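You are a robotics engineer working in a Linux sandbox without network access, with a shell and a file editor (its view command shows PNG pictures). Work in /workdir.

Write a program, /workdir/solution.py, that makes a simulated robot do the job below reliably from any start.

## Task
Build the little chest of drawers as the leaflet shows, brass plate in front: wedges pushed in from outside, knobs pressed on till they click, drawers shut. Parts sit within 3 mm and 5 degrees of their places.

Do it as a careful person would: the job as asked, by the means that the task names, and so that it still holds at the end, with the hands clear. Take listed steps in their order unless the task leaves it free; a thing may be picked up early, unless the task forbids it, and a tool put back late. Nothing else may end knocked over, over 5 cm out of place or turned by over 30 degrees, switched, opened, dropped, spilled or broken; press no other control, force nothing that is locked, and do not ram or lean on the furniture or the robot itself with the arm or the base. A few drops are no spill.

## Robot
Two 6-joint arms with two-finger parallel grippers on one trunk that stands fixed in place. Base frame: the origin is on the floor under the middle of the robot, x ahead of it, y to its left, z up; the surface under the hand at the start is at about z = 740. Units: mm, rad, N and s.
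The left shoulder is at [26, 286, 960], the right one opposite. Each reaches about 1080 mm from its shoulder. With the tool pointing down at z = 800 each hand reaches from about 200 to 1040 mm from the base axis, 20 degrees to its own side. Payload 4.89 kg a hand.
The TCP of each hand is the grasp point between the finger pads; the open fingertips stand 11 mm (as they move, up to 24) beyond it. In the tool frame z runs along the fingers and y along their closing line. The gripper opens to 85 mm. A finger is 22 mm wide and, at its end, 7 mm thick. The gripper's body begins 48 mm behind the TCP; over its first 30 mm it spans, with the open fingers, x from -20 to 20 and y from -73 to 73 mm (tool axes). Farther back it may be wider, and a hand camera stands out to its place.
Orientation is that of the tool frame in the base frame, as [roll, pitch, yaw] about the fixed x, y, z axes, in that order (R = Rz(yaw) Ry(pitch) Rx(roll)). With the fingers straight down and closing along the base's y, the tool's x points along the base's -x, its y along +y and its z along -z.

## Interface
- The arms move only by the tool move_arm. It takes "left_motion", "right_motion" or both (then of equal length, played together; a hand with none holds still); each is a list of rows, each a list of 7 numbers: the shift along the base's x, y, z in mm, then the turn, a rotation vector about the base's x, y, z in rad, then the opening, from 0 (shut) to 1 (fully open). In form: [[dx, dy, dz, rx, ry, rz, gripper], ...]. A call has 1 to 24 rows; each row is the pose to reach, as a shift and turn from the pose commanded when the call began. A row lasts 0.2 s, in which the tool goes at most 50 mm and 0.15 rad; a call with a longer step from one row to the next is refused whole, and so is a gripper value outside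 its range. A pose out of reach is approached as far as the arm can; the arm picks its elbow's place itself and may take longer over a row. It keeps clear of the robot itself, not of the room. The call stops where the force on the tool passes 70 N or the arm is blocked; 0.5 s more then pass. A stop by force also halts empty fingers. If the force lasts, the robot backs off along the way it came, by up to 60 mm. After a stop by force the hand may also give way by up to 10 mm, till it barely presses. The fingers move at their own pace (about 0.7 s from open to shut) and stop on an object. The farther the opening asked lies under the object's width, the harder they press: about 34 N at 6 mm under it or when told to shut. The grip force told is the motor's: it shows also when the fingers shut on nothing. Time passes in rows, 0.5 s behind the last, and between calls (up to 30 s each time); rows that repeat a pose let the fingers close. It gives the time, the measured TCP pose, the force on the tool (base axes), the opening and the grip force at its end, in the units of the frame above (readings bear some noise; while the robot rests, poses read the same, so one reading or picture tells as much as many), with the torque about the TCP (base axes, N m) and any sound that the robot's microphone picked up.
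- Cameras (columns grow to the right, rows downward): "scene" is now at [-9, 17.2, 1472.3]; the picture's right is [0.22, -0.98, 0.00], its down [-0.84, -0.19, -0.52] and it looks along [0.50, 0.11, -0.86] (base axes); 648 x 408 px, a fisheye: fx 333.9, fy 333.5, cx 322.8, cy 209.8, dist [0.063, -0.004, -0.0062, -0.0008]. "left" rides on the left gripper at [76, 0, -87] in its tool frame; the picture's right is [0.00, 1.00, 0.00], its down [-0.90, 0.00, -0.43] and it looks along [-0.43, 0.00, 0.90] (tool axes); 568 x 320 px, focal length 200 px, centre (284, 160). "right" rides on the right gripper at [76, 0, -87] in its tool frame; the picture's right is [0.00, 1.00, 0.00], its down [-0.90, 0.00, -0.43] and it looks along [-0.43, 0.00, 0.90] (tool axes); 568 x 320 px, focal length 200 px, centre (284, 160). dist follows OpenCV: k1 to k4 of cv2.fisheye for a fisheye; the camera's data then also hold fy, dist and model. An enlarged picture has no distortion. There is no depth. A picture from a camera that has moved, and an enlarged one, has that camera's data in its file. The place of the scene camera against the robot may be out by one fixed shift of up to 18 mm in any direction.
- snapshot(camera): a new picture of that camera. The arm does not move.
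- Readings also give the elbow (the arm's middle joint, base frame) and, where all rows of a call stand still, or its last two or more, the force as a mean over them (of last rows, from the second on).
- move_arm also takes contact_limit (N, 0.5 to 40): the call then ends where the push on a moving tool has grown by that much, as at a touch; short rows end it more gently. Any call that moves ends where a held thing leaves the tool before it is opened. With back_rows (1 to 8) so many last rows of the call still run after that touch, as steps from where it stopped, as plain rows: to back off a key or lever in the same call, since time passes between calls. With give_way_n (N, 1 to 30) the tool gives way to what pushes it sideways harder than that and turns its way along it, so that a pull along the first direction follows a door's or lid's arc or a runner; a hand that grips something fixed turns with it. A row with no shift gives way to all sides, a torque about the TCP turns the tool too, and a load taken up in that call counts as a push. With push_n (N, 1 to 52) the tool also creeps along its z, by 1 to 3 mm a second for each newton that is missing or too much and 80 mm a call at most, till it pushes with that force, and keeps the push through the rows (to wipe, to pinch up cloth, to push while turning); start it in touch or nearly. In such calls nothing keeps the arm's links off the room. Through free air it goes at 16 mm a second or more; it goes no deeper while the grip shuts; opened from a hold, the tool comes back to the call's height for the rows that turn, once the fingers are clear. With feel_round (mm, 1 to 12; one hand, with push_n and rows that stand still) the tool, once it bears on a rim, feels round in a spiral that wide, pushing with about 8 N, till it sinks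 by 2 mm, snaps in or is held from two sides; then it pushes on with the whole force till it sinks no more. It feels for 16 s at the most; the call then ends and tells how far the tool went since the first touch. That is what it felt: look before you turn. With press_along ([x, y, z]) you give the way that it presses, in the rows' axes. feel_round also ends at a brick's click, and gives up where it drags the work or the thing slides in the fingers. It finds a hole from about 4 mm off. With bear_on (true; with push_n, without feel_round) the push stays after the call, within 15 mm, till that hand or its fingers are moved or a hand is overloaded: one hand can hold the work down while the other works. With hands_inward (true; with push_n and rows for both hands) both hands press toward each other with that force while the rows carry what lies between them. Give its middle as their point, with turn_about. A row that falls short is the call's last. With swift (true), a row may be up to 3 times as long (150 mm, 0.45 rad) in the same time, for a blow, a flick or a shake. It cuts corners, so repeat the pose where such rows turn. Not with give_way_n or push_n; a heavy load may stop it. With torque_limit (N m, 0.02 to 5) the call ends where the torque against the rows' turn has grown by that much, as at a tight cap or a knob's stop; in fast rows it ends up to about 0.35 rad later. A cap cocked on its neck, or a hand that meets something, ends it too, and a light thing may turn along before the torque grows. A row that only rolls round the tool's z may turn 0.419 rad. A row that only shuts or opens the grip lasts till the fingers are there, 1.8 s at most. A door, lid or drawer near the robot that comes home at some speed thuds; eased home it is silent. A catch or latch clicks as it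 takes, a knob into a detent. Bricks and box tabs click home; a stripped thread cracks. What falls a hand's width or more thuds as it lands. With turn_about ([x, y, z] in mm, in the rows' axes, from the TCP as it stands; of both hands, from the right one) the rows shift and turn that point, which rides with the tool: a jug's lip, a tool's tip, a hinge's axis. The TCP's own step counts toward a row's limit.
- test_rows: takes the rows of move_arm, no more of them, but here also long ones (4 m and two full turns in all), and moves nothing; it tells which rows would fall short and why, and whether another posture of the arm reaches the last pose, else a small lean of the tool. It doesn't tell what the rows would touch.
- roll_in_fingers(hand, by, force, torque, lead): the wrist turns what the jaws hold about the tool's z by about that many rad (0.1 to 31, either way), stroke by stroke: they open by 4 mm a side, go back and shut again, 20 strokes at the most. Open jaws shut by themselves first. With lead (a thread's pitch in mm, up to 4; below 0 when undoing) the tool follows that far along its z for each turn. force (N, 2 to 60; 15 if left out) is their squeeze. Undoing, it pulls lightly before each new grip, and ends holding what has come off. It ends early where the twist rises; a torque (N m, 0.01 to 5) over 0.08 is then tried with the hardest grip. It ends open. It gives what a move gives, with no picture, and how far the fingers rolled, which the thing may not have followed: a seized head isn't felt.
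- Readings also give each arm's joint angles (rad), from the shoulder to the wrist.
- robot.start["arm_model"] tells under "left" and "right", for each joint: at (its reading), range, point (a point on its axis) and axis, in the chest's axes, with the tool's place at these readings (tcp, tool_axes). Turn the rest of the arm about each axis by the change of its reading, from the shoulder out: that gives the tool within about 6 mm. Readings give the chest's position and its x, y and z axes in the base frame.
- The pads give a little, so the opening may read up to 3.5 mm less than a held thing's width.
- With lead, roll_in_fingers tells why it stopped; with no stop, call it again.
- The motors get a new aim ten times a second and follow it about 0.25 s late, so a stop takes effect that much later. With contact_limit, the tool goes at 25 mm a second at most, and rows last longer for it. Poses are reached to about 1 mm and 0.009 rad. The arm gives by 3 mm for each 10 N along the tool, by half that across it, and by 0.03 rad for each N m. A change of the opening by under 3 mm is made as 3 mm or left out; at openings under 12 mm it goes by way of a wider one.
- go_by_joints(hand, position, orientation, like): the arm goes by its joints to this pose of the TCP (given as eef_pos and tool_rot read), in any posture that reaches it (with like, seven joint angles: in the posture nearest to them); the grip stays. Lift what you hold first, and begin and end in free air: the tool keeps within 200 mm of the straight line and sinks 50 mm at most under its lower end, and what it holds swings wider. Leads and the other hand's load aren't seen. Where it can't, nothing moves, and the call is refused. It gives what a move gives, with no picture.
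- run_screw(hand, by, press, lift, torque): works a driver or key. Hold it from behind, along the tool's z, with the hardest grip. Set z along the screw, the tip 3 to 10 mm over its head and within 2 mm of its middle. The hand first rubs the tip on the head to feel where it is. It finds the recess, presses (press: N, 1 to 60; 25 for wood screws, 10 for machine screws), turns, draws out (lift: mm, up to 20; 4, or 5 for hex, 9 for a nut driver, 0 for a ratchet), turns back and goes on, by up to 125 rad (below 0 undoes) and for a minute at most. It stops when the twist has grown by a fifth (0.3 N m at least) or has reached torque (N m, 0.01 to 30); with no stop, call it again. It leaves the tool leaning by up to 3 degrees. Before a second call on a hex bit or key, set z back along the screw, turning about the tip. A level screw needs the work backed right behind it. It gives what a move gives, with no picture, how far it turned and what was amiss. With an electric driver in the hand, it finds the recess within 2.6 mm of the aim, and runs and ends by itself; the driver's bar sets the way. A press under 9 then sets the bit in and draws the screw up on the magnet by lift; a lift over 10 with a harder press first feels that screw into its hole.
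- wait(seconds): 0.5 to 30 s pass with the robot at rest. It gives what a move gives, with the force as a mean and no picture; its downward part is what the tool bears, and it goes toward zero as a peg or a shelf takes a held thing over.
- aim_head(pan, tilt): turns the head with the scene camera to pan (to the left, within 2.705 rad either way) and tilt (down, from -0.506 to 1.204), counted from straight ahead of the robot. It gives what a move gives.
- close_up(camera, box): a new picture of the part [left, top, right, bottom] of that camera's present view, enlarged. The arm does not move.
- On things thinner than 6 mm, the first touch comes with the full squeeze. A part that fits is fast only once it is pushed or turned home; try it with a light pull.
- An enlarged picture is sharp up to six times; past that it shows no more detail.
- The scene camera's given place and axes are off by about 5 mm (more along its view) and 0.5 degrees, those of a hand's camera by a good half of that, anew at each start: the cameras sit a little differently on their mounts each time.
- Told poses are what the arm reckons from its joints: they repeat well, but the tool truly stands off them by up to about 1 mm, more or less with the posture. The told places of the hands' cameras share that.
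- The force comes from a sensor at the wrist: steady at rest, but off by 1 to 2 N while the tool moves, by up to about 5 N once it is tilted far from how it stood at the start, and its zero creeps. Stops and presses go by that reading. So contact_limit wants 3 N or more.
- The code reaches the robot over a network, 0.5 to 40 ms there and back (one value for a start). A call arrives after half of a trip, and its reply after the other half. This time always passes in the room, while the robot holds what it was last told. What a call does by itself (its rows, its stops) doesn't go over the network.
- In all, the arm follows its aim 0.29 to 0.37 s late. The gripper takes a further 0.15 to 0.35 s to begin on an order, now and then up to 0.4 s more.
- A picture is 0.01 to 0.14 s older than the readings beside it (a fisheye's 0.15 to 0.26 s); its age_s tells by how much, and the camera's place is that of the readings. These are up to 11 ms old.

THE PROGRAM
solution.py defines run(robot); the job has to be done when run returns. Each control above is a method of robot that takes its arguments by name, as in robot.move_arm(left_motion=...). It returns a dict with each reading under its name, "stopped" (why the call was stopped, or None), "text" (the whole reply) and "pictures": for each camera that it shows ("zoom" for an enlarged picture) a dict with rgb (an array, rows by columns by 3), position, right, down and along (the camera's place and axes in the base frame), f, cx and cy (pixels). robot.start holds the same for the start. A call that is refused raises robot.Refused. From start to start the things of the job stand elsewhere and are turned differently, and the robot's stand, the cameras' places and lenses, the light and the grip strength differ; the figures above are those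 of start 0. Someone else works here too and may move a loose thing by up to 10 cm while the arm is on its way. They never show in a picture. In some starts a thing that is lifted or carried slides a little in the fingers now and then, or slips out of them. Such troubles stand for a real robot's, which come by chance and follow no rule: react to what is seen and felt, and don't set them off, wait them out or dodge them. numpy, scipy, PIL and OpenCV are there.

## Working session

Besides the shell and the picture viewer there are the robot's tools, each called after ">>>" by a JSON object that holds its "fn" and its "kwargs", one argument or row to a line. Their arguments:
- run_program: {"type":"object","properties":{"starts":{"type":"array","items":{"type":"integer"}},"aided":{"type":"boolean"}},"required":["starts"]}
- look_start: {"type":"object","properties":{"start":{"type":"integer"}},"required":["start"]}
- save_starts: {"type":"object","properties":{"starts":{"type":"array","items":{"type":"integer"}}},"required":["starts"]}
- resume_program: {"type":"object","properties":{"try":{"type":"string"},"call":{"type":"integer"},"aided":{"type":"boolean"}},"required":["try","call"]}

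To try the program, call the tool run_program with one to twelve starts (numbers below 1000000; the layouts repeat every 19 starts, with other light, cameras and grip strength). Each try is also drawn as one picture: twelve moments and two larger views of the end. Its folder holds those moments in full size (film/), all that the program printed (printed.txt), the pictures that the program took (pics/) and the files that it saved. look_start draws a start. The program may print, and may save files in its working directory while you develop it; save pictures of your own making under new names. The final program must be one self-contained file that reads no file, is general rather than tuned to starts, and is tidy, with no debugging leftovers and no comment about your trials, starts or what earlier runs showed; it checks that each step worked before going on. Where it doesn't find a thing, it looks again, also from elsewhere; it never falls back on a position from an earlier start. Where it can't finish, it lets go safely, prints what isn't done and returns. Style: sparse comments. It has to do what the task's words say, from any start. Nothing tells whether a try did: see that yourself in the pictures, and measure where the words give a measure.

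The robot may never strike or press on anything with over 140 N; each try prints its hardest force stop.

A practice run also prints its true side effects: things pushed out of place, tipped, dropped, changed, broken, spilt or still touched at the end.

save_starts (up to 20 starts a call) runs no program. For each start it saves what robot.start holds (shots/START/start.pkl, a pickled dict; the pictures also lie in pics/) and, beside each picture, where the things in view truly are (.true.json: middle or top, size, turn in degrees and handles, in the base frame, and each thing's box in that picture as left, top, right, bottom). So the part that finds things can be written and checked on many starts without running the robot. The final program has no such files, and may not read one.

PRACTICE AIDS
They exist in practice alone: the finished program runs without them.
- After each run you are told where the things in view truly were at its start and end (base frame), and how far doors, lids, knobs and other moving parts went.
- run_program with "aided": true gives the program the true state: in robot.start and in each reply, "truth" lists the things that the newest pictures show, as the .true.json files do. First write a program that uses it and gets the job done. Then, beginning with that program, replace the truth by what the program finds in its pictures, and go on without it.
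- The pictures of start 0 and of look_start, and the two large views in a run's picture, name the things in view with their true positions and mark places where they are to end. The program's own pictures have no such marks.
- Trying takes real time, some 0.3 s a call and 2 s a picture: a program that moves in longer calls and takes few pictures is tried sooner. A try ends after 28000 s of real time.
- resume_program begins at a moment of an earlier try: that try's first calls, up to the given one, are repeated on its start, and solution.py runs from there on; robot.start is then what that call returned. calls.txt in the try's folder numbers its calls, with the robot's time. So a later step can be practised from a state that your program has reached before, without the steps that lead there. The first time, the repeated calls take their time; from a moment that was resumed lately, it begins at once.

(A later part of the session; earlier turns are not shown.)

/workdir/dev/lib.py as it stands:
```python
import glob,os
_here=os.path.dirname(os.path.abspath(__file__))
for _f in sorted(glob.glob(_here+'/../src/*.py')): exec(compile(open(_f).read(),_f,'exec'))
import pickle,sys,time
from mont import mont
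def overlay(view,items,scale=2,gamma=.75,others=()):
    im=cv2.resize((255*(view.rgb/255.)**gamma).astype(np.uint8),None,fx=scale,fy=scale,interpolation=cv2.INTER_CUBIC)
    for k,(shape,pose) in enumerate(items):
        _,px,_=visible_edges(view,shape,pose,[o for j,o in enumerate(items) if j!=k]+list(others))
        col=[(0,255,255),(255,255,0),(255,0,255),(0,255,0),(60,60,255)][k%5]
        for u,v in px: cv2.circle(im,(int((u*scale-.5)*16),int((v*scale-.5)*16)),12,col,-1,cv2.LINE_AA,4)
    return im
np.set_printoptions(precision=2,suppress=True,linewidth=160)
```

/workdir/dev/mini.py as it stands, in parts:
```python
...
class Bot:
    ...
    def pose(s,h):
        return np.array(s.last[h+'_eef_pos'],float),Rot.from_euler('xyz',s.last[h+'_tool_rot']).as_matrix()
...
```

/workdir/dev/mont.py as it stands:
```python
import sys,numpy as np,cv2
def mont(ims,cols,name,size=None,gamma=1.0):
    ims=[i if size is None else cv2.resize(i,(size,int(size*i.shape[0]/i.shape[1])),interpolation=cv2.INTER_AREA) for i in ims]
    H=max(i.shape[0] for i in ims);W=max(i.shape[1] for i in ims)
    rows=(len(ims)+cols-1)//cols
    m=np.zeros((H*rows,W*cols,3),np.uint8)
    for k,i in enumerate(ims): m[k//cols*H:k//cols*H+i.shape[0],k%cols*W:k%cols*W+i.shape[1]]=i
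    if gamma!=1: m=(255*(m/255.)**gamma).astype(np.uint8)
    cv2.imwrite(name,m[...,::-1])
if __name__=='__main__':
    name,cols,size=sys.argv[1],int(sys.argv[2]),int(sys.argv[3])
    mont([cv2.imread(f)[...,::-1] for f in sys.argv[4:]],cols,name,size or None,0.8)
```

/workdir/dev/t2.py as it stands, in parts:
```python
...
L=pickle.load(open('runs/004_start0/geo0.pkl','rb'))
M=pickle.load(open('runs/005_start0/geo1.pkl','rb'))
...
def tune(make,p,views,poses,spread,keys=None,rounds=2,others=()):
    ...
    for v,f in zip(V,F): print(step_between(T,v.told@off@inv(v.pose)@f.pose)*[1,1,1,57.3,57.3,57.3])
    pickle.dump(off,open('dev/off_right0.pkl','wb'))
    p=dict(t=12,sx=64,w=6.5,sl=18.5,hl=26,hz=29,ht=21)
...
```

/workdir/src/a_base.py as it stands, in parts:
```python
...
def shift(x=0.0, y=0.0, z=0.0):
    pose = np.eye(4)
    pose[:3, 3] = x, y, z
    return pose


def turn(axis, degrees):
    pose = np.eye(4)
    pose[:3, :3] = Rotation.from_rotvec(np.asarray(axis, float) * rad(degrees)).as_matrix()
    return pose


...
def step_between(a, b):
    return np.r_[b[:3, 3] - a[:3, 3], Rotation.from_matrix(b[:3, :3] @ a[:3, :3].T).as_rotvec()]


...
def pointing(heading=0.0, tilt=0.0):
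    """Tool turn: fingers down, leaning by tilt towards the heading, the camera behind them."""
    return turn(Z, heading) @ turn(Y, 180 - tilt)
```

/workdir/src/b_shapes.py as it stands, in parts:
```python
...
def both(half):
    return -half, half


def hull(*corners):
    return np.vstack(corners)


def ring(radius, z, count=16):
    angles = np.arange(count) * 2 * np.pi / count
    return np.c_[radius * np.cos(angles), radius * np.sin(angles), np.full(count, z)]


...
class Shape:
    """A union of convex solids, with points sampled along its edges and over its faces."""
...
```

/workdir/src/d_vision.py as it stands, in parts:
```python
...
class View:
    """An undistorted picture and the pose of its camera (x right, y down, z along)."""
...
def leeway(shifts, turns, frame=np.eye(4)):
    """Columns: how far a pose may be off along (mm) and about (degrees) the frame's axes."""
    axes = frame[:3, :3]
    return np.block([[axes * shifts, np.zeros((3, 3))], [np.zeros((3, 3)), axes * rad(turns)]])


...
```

View /workdir/pics/m2.png

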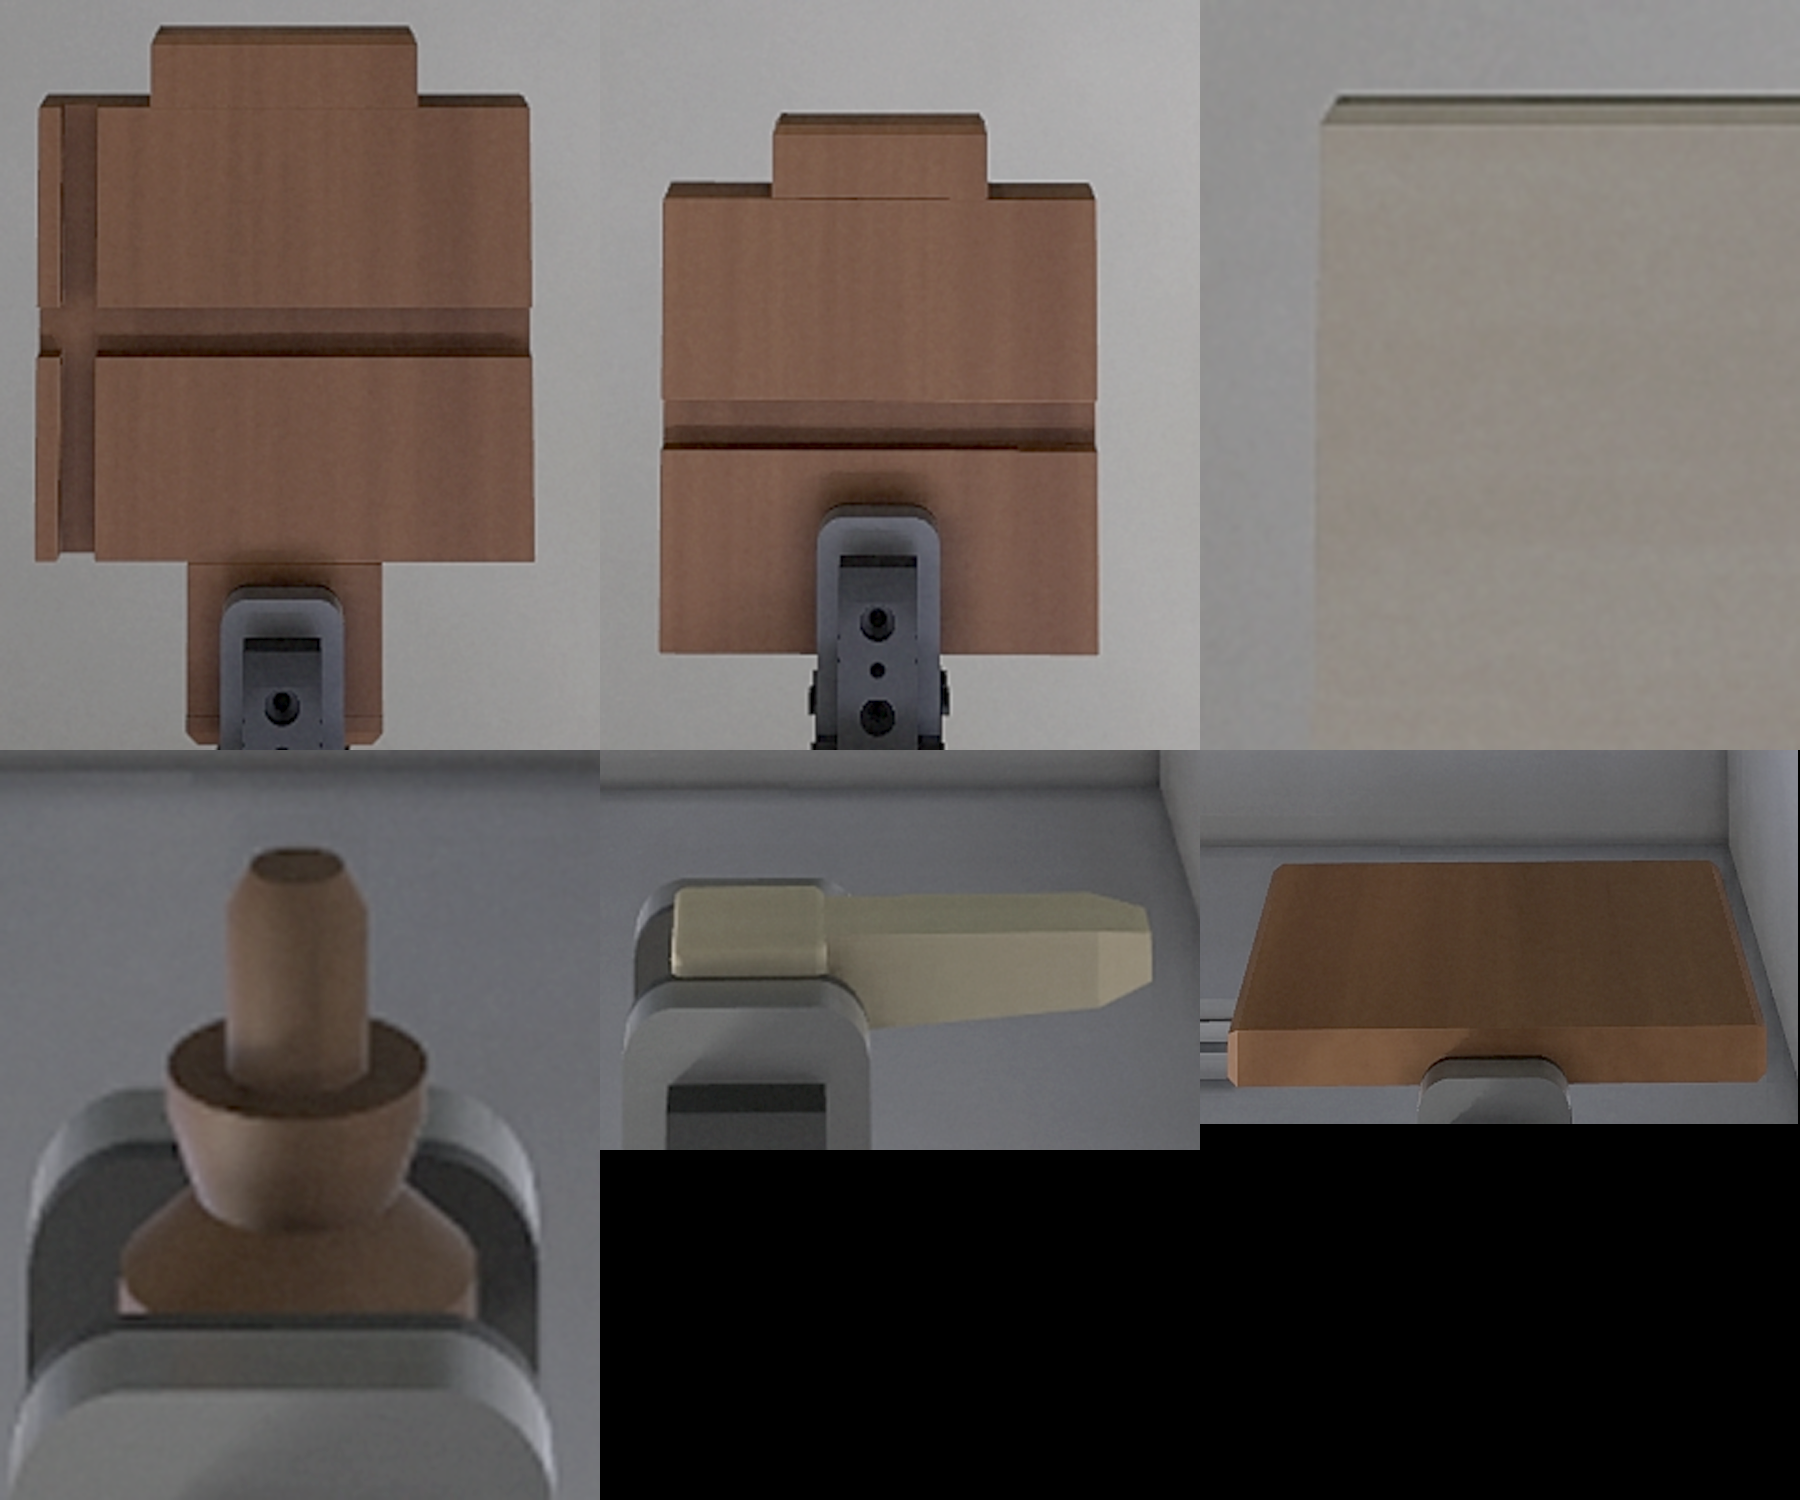

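```bash
cd /workdir; cat > dev/t3.py <<'E'
from t2 import *
off=pickle.load(open('dev/off_right0.pkl','rb'))
def H(pr): T=np.eye(4); T[:3,3],T[:3,:3]=pr; return T
def tenon(half,p): return hull(box(both(6),both(half),(p['c']-14,0)),box(both(6-p['c']),both(half-p['c']),(-14,)))
def side(p,s=1):
    inner=(6-p['gd'],7) if s>0 else (-7,p['gd']-6)
    inner2=(6-p['bd'],7) if s>0 else (-7,p['bd']-6)
    return Shape(cut((both(6),both(46),(0,p['h'])),(inner,both(50),(p['g0'],p['g1'])),(inner2,(p['b0'],p['b1']),(-1,90)))
      +cut((both(6),both(p['tw']),(p['h'],p['tz'])),(both(7),both(p['hw']),(p['h0'],p['h1'])))
      +[hull(box(both(6),both(p['tw']),(p['tz'],)),box(both(6-p['tc']),both(p['tw']-p['tc']),(114,))),tenon(p['tl'],p)])
def part(p):
    return Shape(cut((both(6),both(40),(0,p['h'])),((6-p['gd'],7),both(50),(p['g0'],p['g1'])),((-7,p['gd']-6),both(50),(p['g0'],p['g1'])))+[tenon(p['tl'],p)])
def back(p): return Shape([hull(box(both(p['l']),both(3),(p['c']-4,81-p['c2'])),box(both(p['l']-p['c']),both(3-p['c']),(-4,)),box(both(p['l']-p['c2']),both(3-p['c2']),(81,)))])
def shelf(p): return Shape([hull(box(both(p['w']),both(p['l']-p['c']),(0,8)),box(both(p['w']-p['c']),both(p['l']),(p['c'],8-p['c'])))])
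def drawer(p):
    w,h=p['w'],p['h']
    return Shape(cut((both(w),(-40,40-p['cl']),(0,h)),(both(w-p['t']),(p['f']-40,40-p['b']),(p['fl'],50)),(both(2.6),(-41,-35),(p['kz']-2.6,p['kz']+2.6)))+[hull(box(both(w),(40-p['cl'],),(0,h)),box(both(w-p['c']),(40,),(p['c'],h-p['c'])))],1.5)
def wedge(p):
    return Shape([box((-22,p['hx']),both(7),(0,14)),hull(box((p['hx'],),both(p['w']),(0,p['z0'])),box((p['tx'],),both(p['w']),(0,p['z1'])),box((22,),both(p['w2']),(p['z2'],p['z3'])))],1)
def knob(p):
    return Shape([hull(ring(p['r0'],-8),ring(p['r1'],p['c']-8),ring(p['r1'],0)),hull(ring(p['r2'],0),ring(p['r3'],p['n'])),hull(ring(p['r3'],p['n']),ring(7.5,p['a']),ring(7.5,p['b']),ring(p['r4'],18))],1)
which=sys.argv[1]
big=leeway([5,5,5],[2,2,2]); ims=[]
def show(S,F,V,cols=2): mont([overlay(v,[(S,f.pose)],2)[:,200:940] for v,f in zip(V,F)],cols,f'pics/{which}.png')
if which=='side':
    p=dict(h=81,gd=3.5,bd=4,g0=36.6,g1=45.3,b0=35,b1=41.6,tw=18,tz=111,tc=2.5,hw=4.3,h0=93,h1=102.5,c=1.5,tl=25)
    T=shift(449,305,763)@turn(Z,-83); G=inv(shift(449,305.1,872.6)@pointing(7))@T
    V=[View(M[i]['pic'],off) for i in (5,6,7)]+[View(L[i]['pic']) for i in (17,18)]
    S,F=tune(side,p,V,[H(M[i]['holder'])@G for i in (5,6,7)]+[T,T],big); show(S,F,V)
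if which=='part':
    p=dict(h=81,gd=3.5,g0=36.6,g1=45.3,c=1.5,tl=20)
    T=shift(456,245,763)@turn(Z,-83); G=inv(shift(456.2,245.2,841.6)@pointing(7))@T
    V=[View(M[i]['pic'],off) for i in (9,10)]
    S,F=tune(part,p,V,[H(M[i]['holder'])@G for i in (9,10)],big); show(S,F,V)
    p=dict(l=61,c=1.3,c2=1.3)
    T=shift(537,255,750)@turn(Z,-83); G=inv(shift(537,254.9,835.2)@pointing(-83))@T
    V=[View(M[i]['pic'],off) for i in (12,13)]
    S,F=tune(back,p,V,[H(M[i]['holder'])@G for i in (12,13)],big); which='back'; show(S,F,V)
    for i,f in zip((12,13),F): print(step_between(H(M[i]['holder'])@G,f.pose)*[1,1,1,57.3,57.3,57.3])
if which=='drawer':
    p=dict(w=25.5,h=36,t=4,f=12,b=4,fl=4,cl=2,c=1.5,kz=18)
    V=[View(L[i]['pic'],off) for i in (9,10,11)]
    S,F=tune(drawer,p,V,[shift(419,-222,740)@turn(Z,-96)]*3,leeway([3,3,.5],[.3,.3,2])); show(S,F,V)
    p=dict(w=29,l=40,c=1.3)
    V=[View(L[i]['pic'],off) for i in (12,13)]
    S,F=tune(shelf,p,V,[shift(464,-313,740)@turn(Z,-83)]*2,leeway([3,3,.5],[.3,.3,2])); which='shelf'; show(S,F,V)
if which=='wedge':
    p=dict(hx=-8,w=4,z0=10,z1=7.5,tx=18,w2=2.5,z2=1,z3=5.7)
    V=[View(L[i]['pic'],off) for i in (4,5,6)]+[View(M[24]['pic'])]
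    T=shift(600,-97,740)@turn(Z,114); G=inv(shift(606,-110.9,767.1)@pointing(114))@T
    S,F=tune(wedge,p,V,[shift(525,-20,740)@turn(Z,161)]*2+[T,H(M[24]['holder'])@G],leeway([3,3,3],[1,1,2])); show(S,F,V)
    p=dict(r0=2,r1=3,c=1.5,r2=5.5,r3=4.5,n=6,a=9,b=16,r4=5.5)
    T=shift(636,-233,758); G=inv(shift(635.6,-232.6,790.2)@pointing(21))@T
    V=[View(M[i]['pic']) for i in (18,19)]+[View(L[i]['pic'],off) for i in (7,8)]
    S,F=tune(knob,p,V,[H(M[i]['holder'])@G for i in (18,19)]+[T,T],leeway([3,3,3],[1,1,0])); which='knob'; show(S,F,V)
E
(python3 dev/t3.py side; python3 dev/t3.py wedge) > /tmp/a.txt 2>&1 & (python3 dev/t3.py part;python3 dev/t3.py drawer) >/tmp/b.txt 2>&1; wait; cat /tmp/a.txt /tmp/b.txt | sed 's/np.float64//g'; python3 dev/mont.py pics/m1.png 2 900 pics/side.png pics/drawer.png pics/wedge.png pics/knob.png
```

```text
match [(0.69), (0.62), (0.68), (0.64), (0.76)]
{'h': 81.16, 'gd': 3.71, 'bd': 3.57, 'g0': 36.45, 'g1': 45.32, 'b0': 34.91, 'b1': 41.86, 'tw': 17.9, 'tz': 110.62, 'tc': 1.95, 'hw': 4.43, 'h0': 94.0, 'h1': 102.22, 'c': 1.05, 'tl': 24.96}
match [(0.72), (0.64), (0.65), (0.67), (0.78)]
{'h': 81.17, 'gd': 3.62, 'bd': 3.17, 'g0': 36.24, 'g1': 45.23, 'b0': 34.82, 'b1': 41.88, 'tw': 17.89, 'tz': 111.02, 'tc': 1.95, 'hw': 4.19, 'h0': 94.34, 'h1': 101.96, 'c': 1.13, 'tl': 25.03}
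match [(0.72), (0.56), (0.5), (0.45)]
{'hx': -8.13, 'w': 4.03, 'z0': 9.51, 'z1': 7.57, 'tx': 17.82, 'w2': 2.58, 'z2': 0.92, 'z3': 6.01}
match [(0.75), (0.66), (0.61), (0.46)]
{'hx': -8.12, 'w': 4.05, 'z0': 9.44, 'z1': 7.57, 'tx': 17.47, 'w2': 2.57, 'z2': 0.97, 'z3': 6.06}
match [(0.44), (0.49), (0.66), (0.59)]
{'r0': 2.04, 'r1': 2.98, 'c': 2.2, 'r2': 5.53, 'r3': 5.5, 'n': 5.57, 'a': 8.53, 'b': 16.64, 'r4': 4.83}
match [(0.53), (0.5), (0.77), (0.67)]
{'r0': 2.01, 'r1': 3.08, 'c': 1.91, 'r2': 5.5, 'r3': 5.44, 'n': 5.17, 'a': 8.59, 'b': 16.55, 'r4': 4.89}
match [(0.74), (0.72)]
{'h': 81.16, 'gd': 3.6, 'g0': 36.5, 'g1': 45.16, 'c': 0.64, 'tl': 19.64}
match [(0.79), (0.8)]
{'h': 81.17, 'gd': 3.57, 'g0': 36.45, 'g1': 45.11, 'c': 0.38, 'tl': 19.5}
match [(0.66), (0.6)]
{'l': 60.96, 'c': 1.11, 'c2': 0.3}
match [(0.64), (0.64)]
{'l': 60.95, 'c': 1.08, 'c2': 0.26}
[-1.01 -1.6  -0.17 -0.53 -0.17 -0.3 ]
[-0.66 -2.02 -0.88  0.19 -0.03  0.13]
match [(0.71), (0.84), (0.74)]
{'w': 25.48, 'h': 35.99, 't': 3.95, 'f': 12.12, 'b': 4.9, 'fl': 4.26, 'cl': 2.1, 'c': 0.84, 'kz': 18.38}
match [(0.8), (0.88), (0.77)]
{'w': 25.43, 'h': 35.99, 't': 3.92, 'f': 12.15, 'b': 4.9, 'fl': 4.44, 'cl': 2.08, 'c': 0.93, 'kz': 18.36}
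match [(0.77), (0.76)]
{'w': 29.13, 'l': 40.02, 'c': 1.23}
match [(0.8), (0.79)]
{'w': 29.14, 'l': 39.99, 'c': 1.31}
```

View /workdir/pics/m1.png

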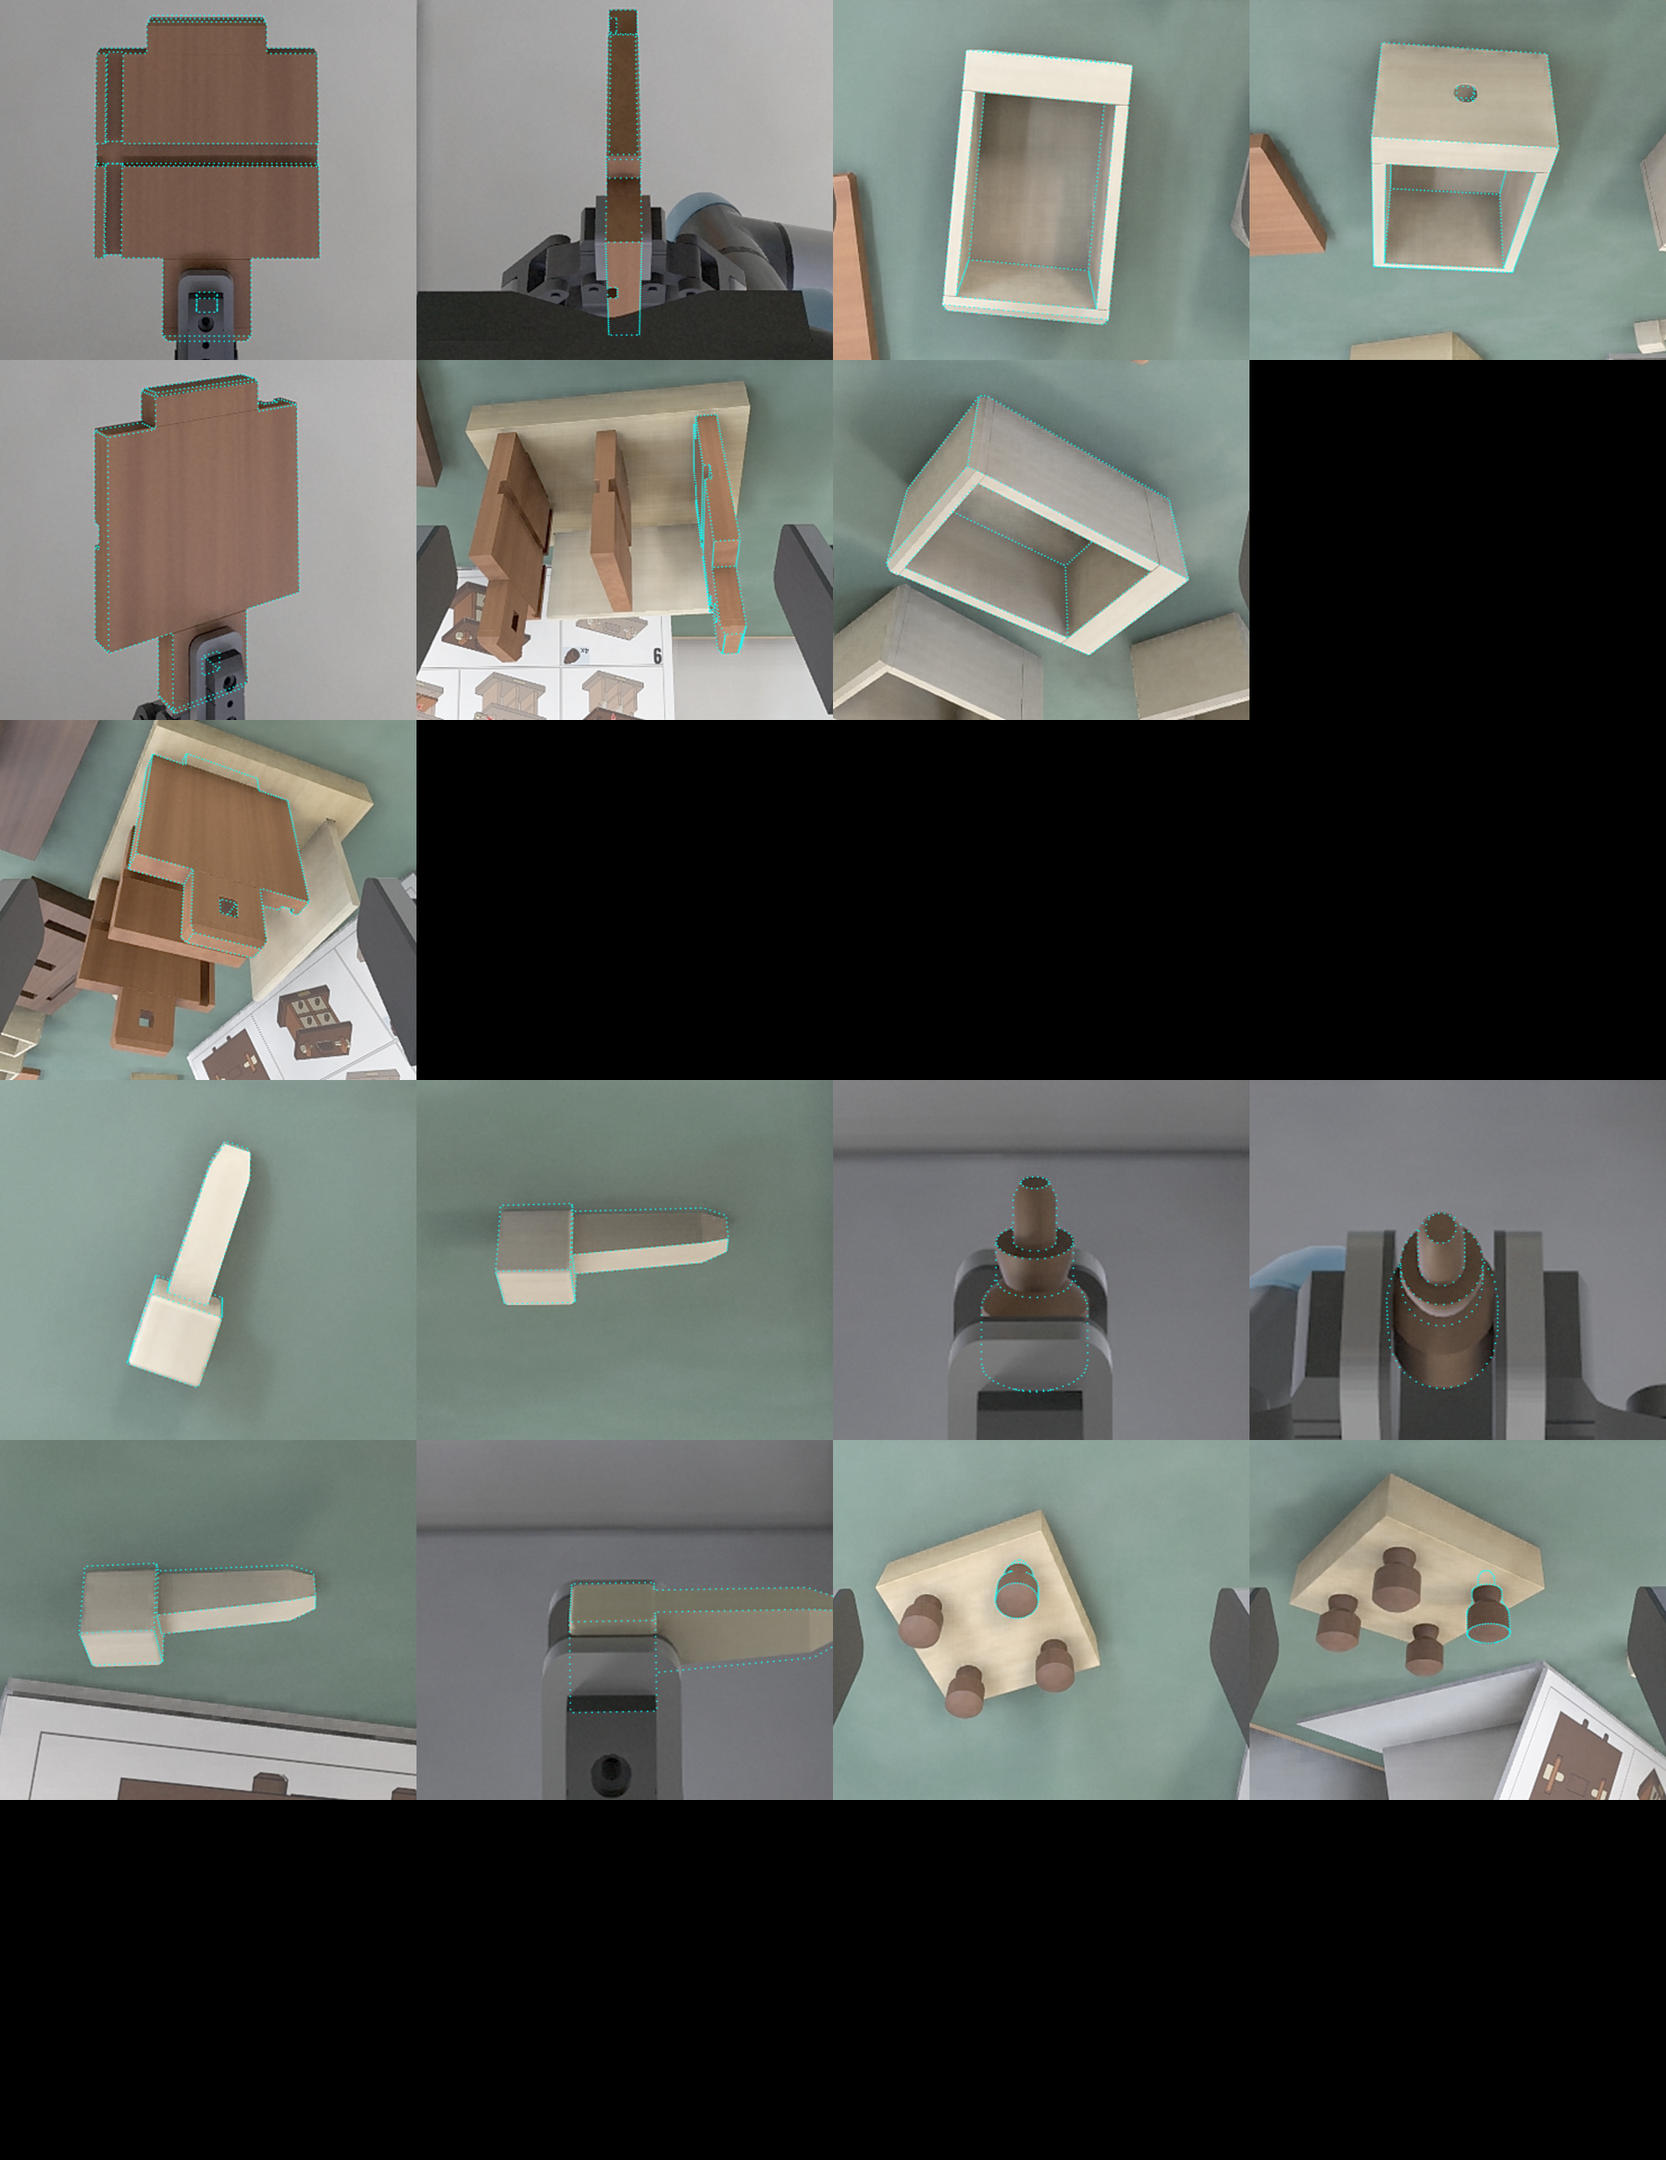

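```bash
cd /workdir; cat dev/mini.py > solution.py; cat >> solution.py <<'E'
def run(robot):
    b=Bot(robot); t=time.time()
    dl=np.array([380,430,1100])-b.pose('left')[0]; dr=np.array([380,-430,1100])-b.pose('right')[0]
    n=int(max(np.linalg.norm(dl),np.linalg.norm(dr))/48)+1
    b.last=robot.move_arm(left_motion=[[*map(float,dl*i/n),0,0,0,1] for i in range(1,n+1)],right_motion=[[*map(float,dr*i/n),0,0,0,1] for i in range(1,n+1)])
    robot.aim_head(pan=0.0,tilt=0.9); robot.wait(seconds=.5)
    out=[robot.snapshot(camera='scene')['pictures']['scene']]
    for top in (20,200):
        for left in (50,230,410):
            out.append(robot.close_up(camera='scene',box=[left,top,left+188,top+188])['pictures']['zoom'])
    pickle.dump(dict(pics=out,truth=robot.start['truth']),open('survey.pkl','wb'))
    print(time.time()-t)
E
```

```text
(no output)
```

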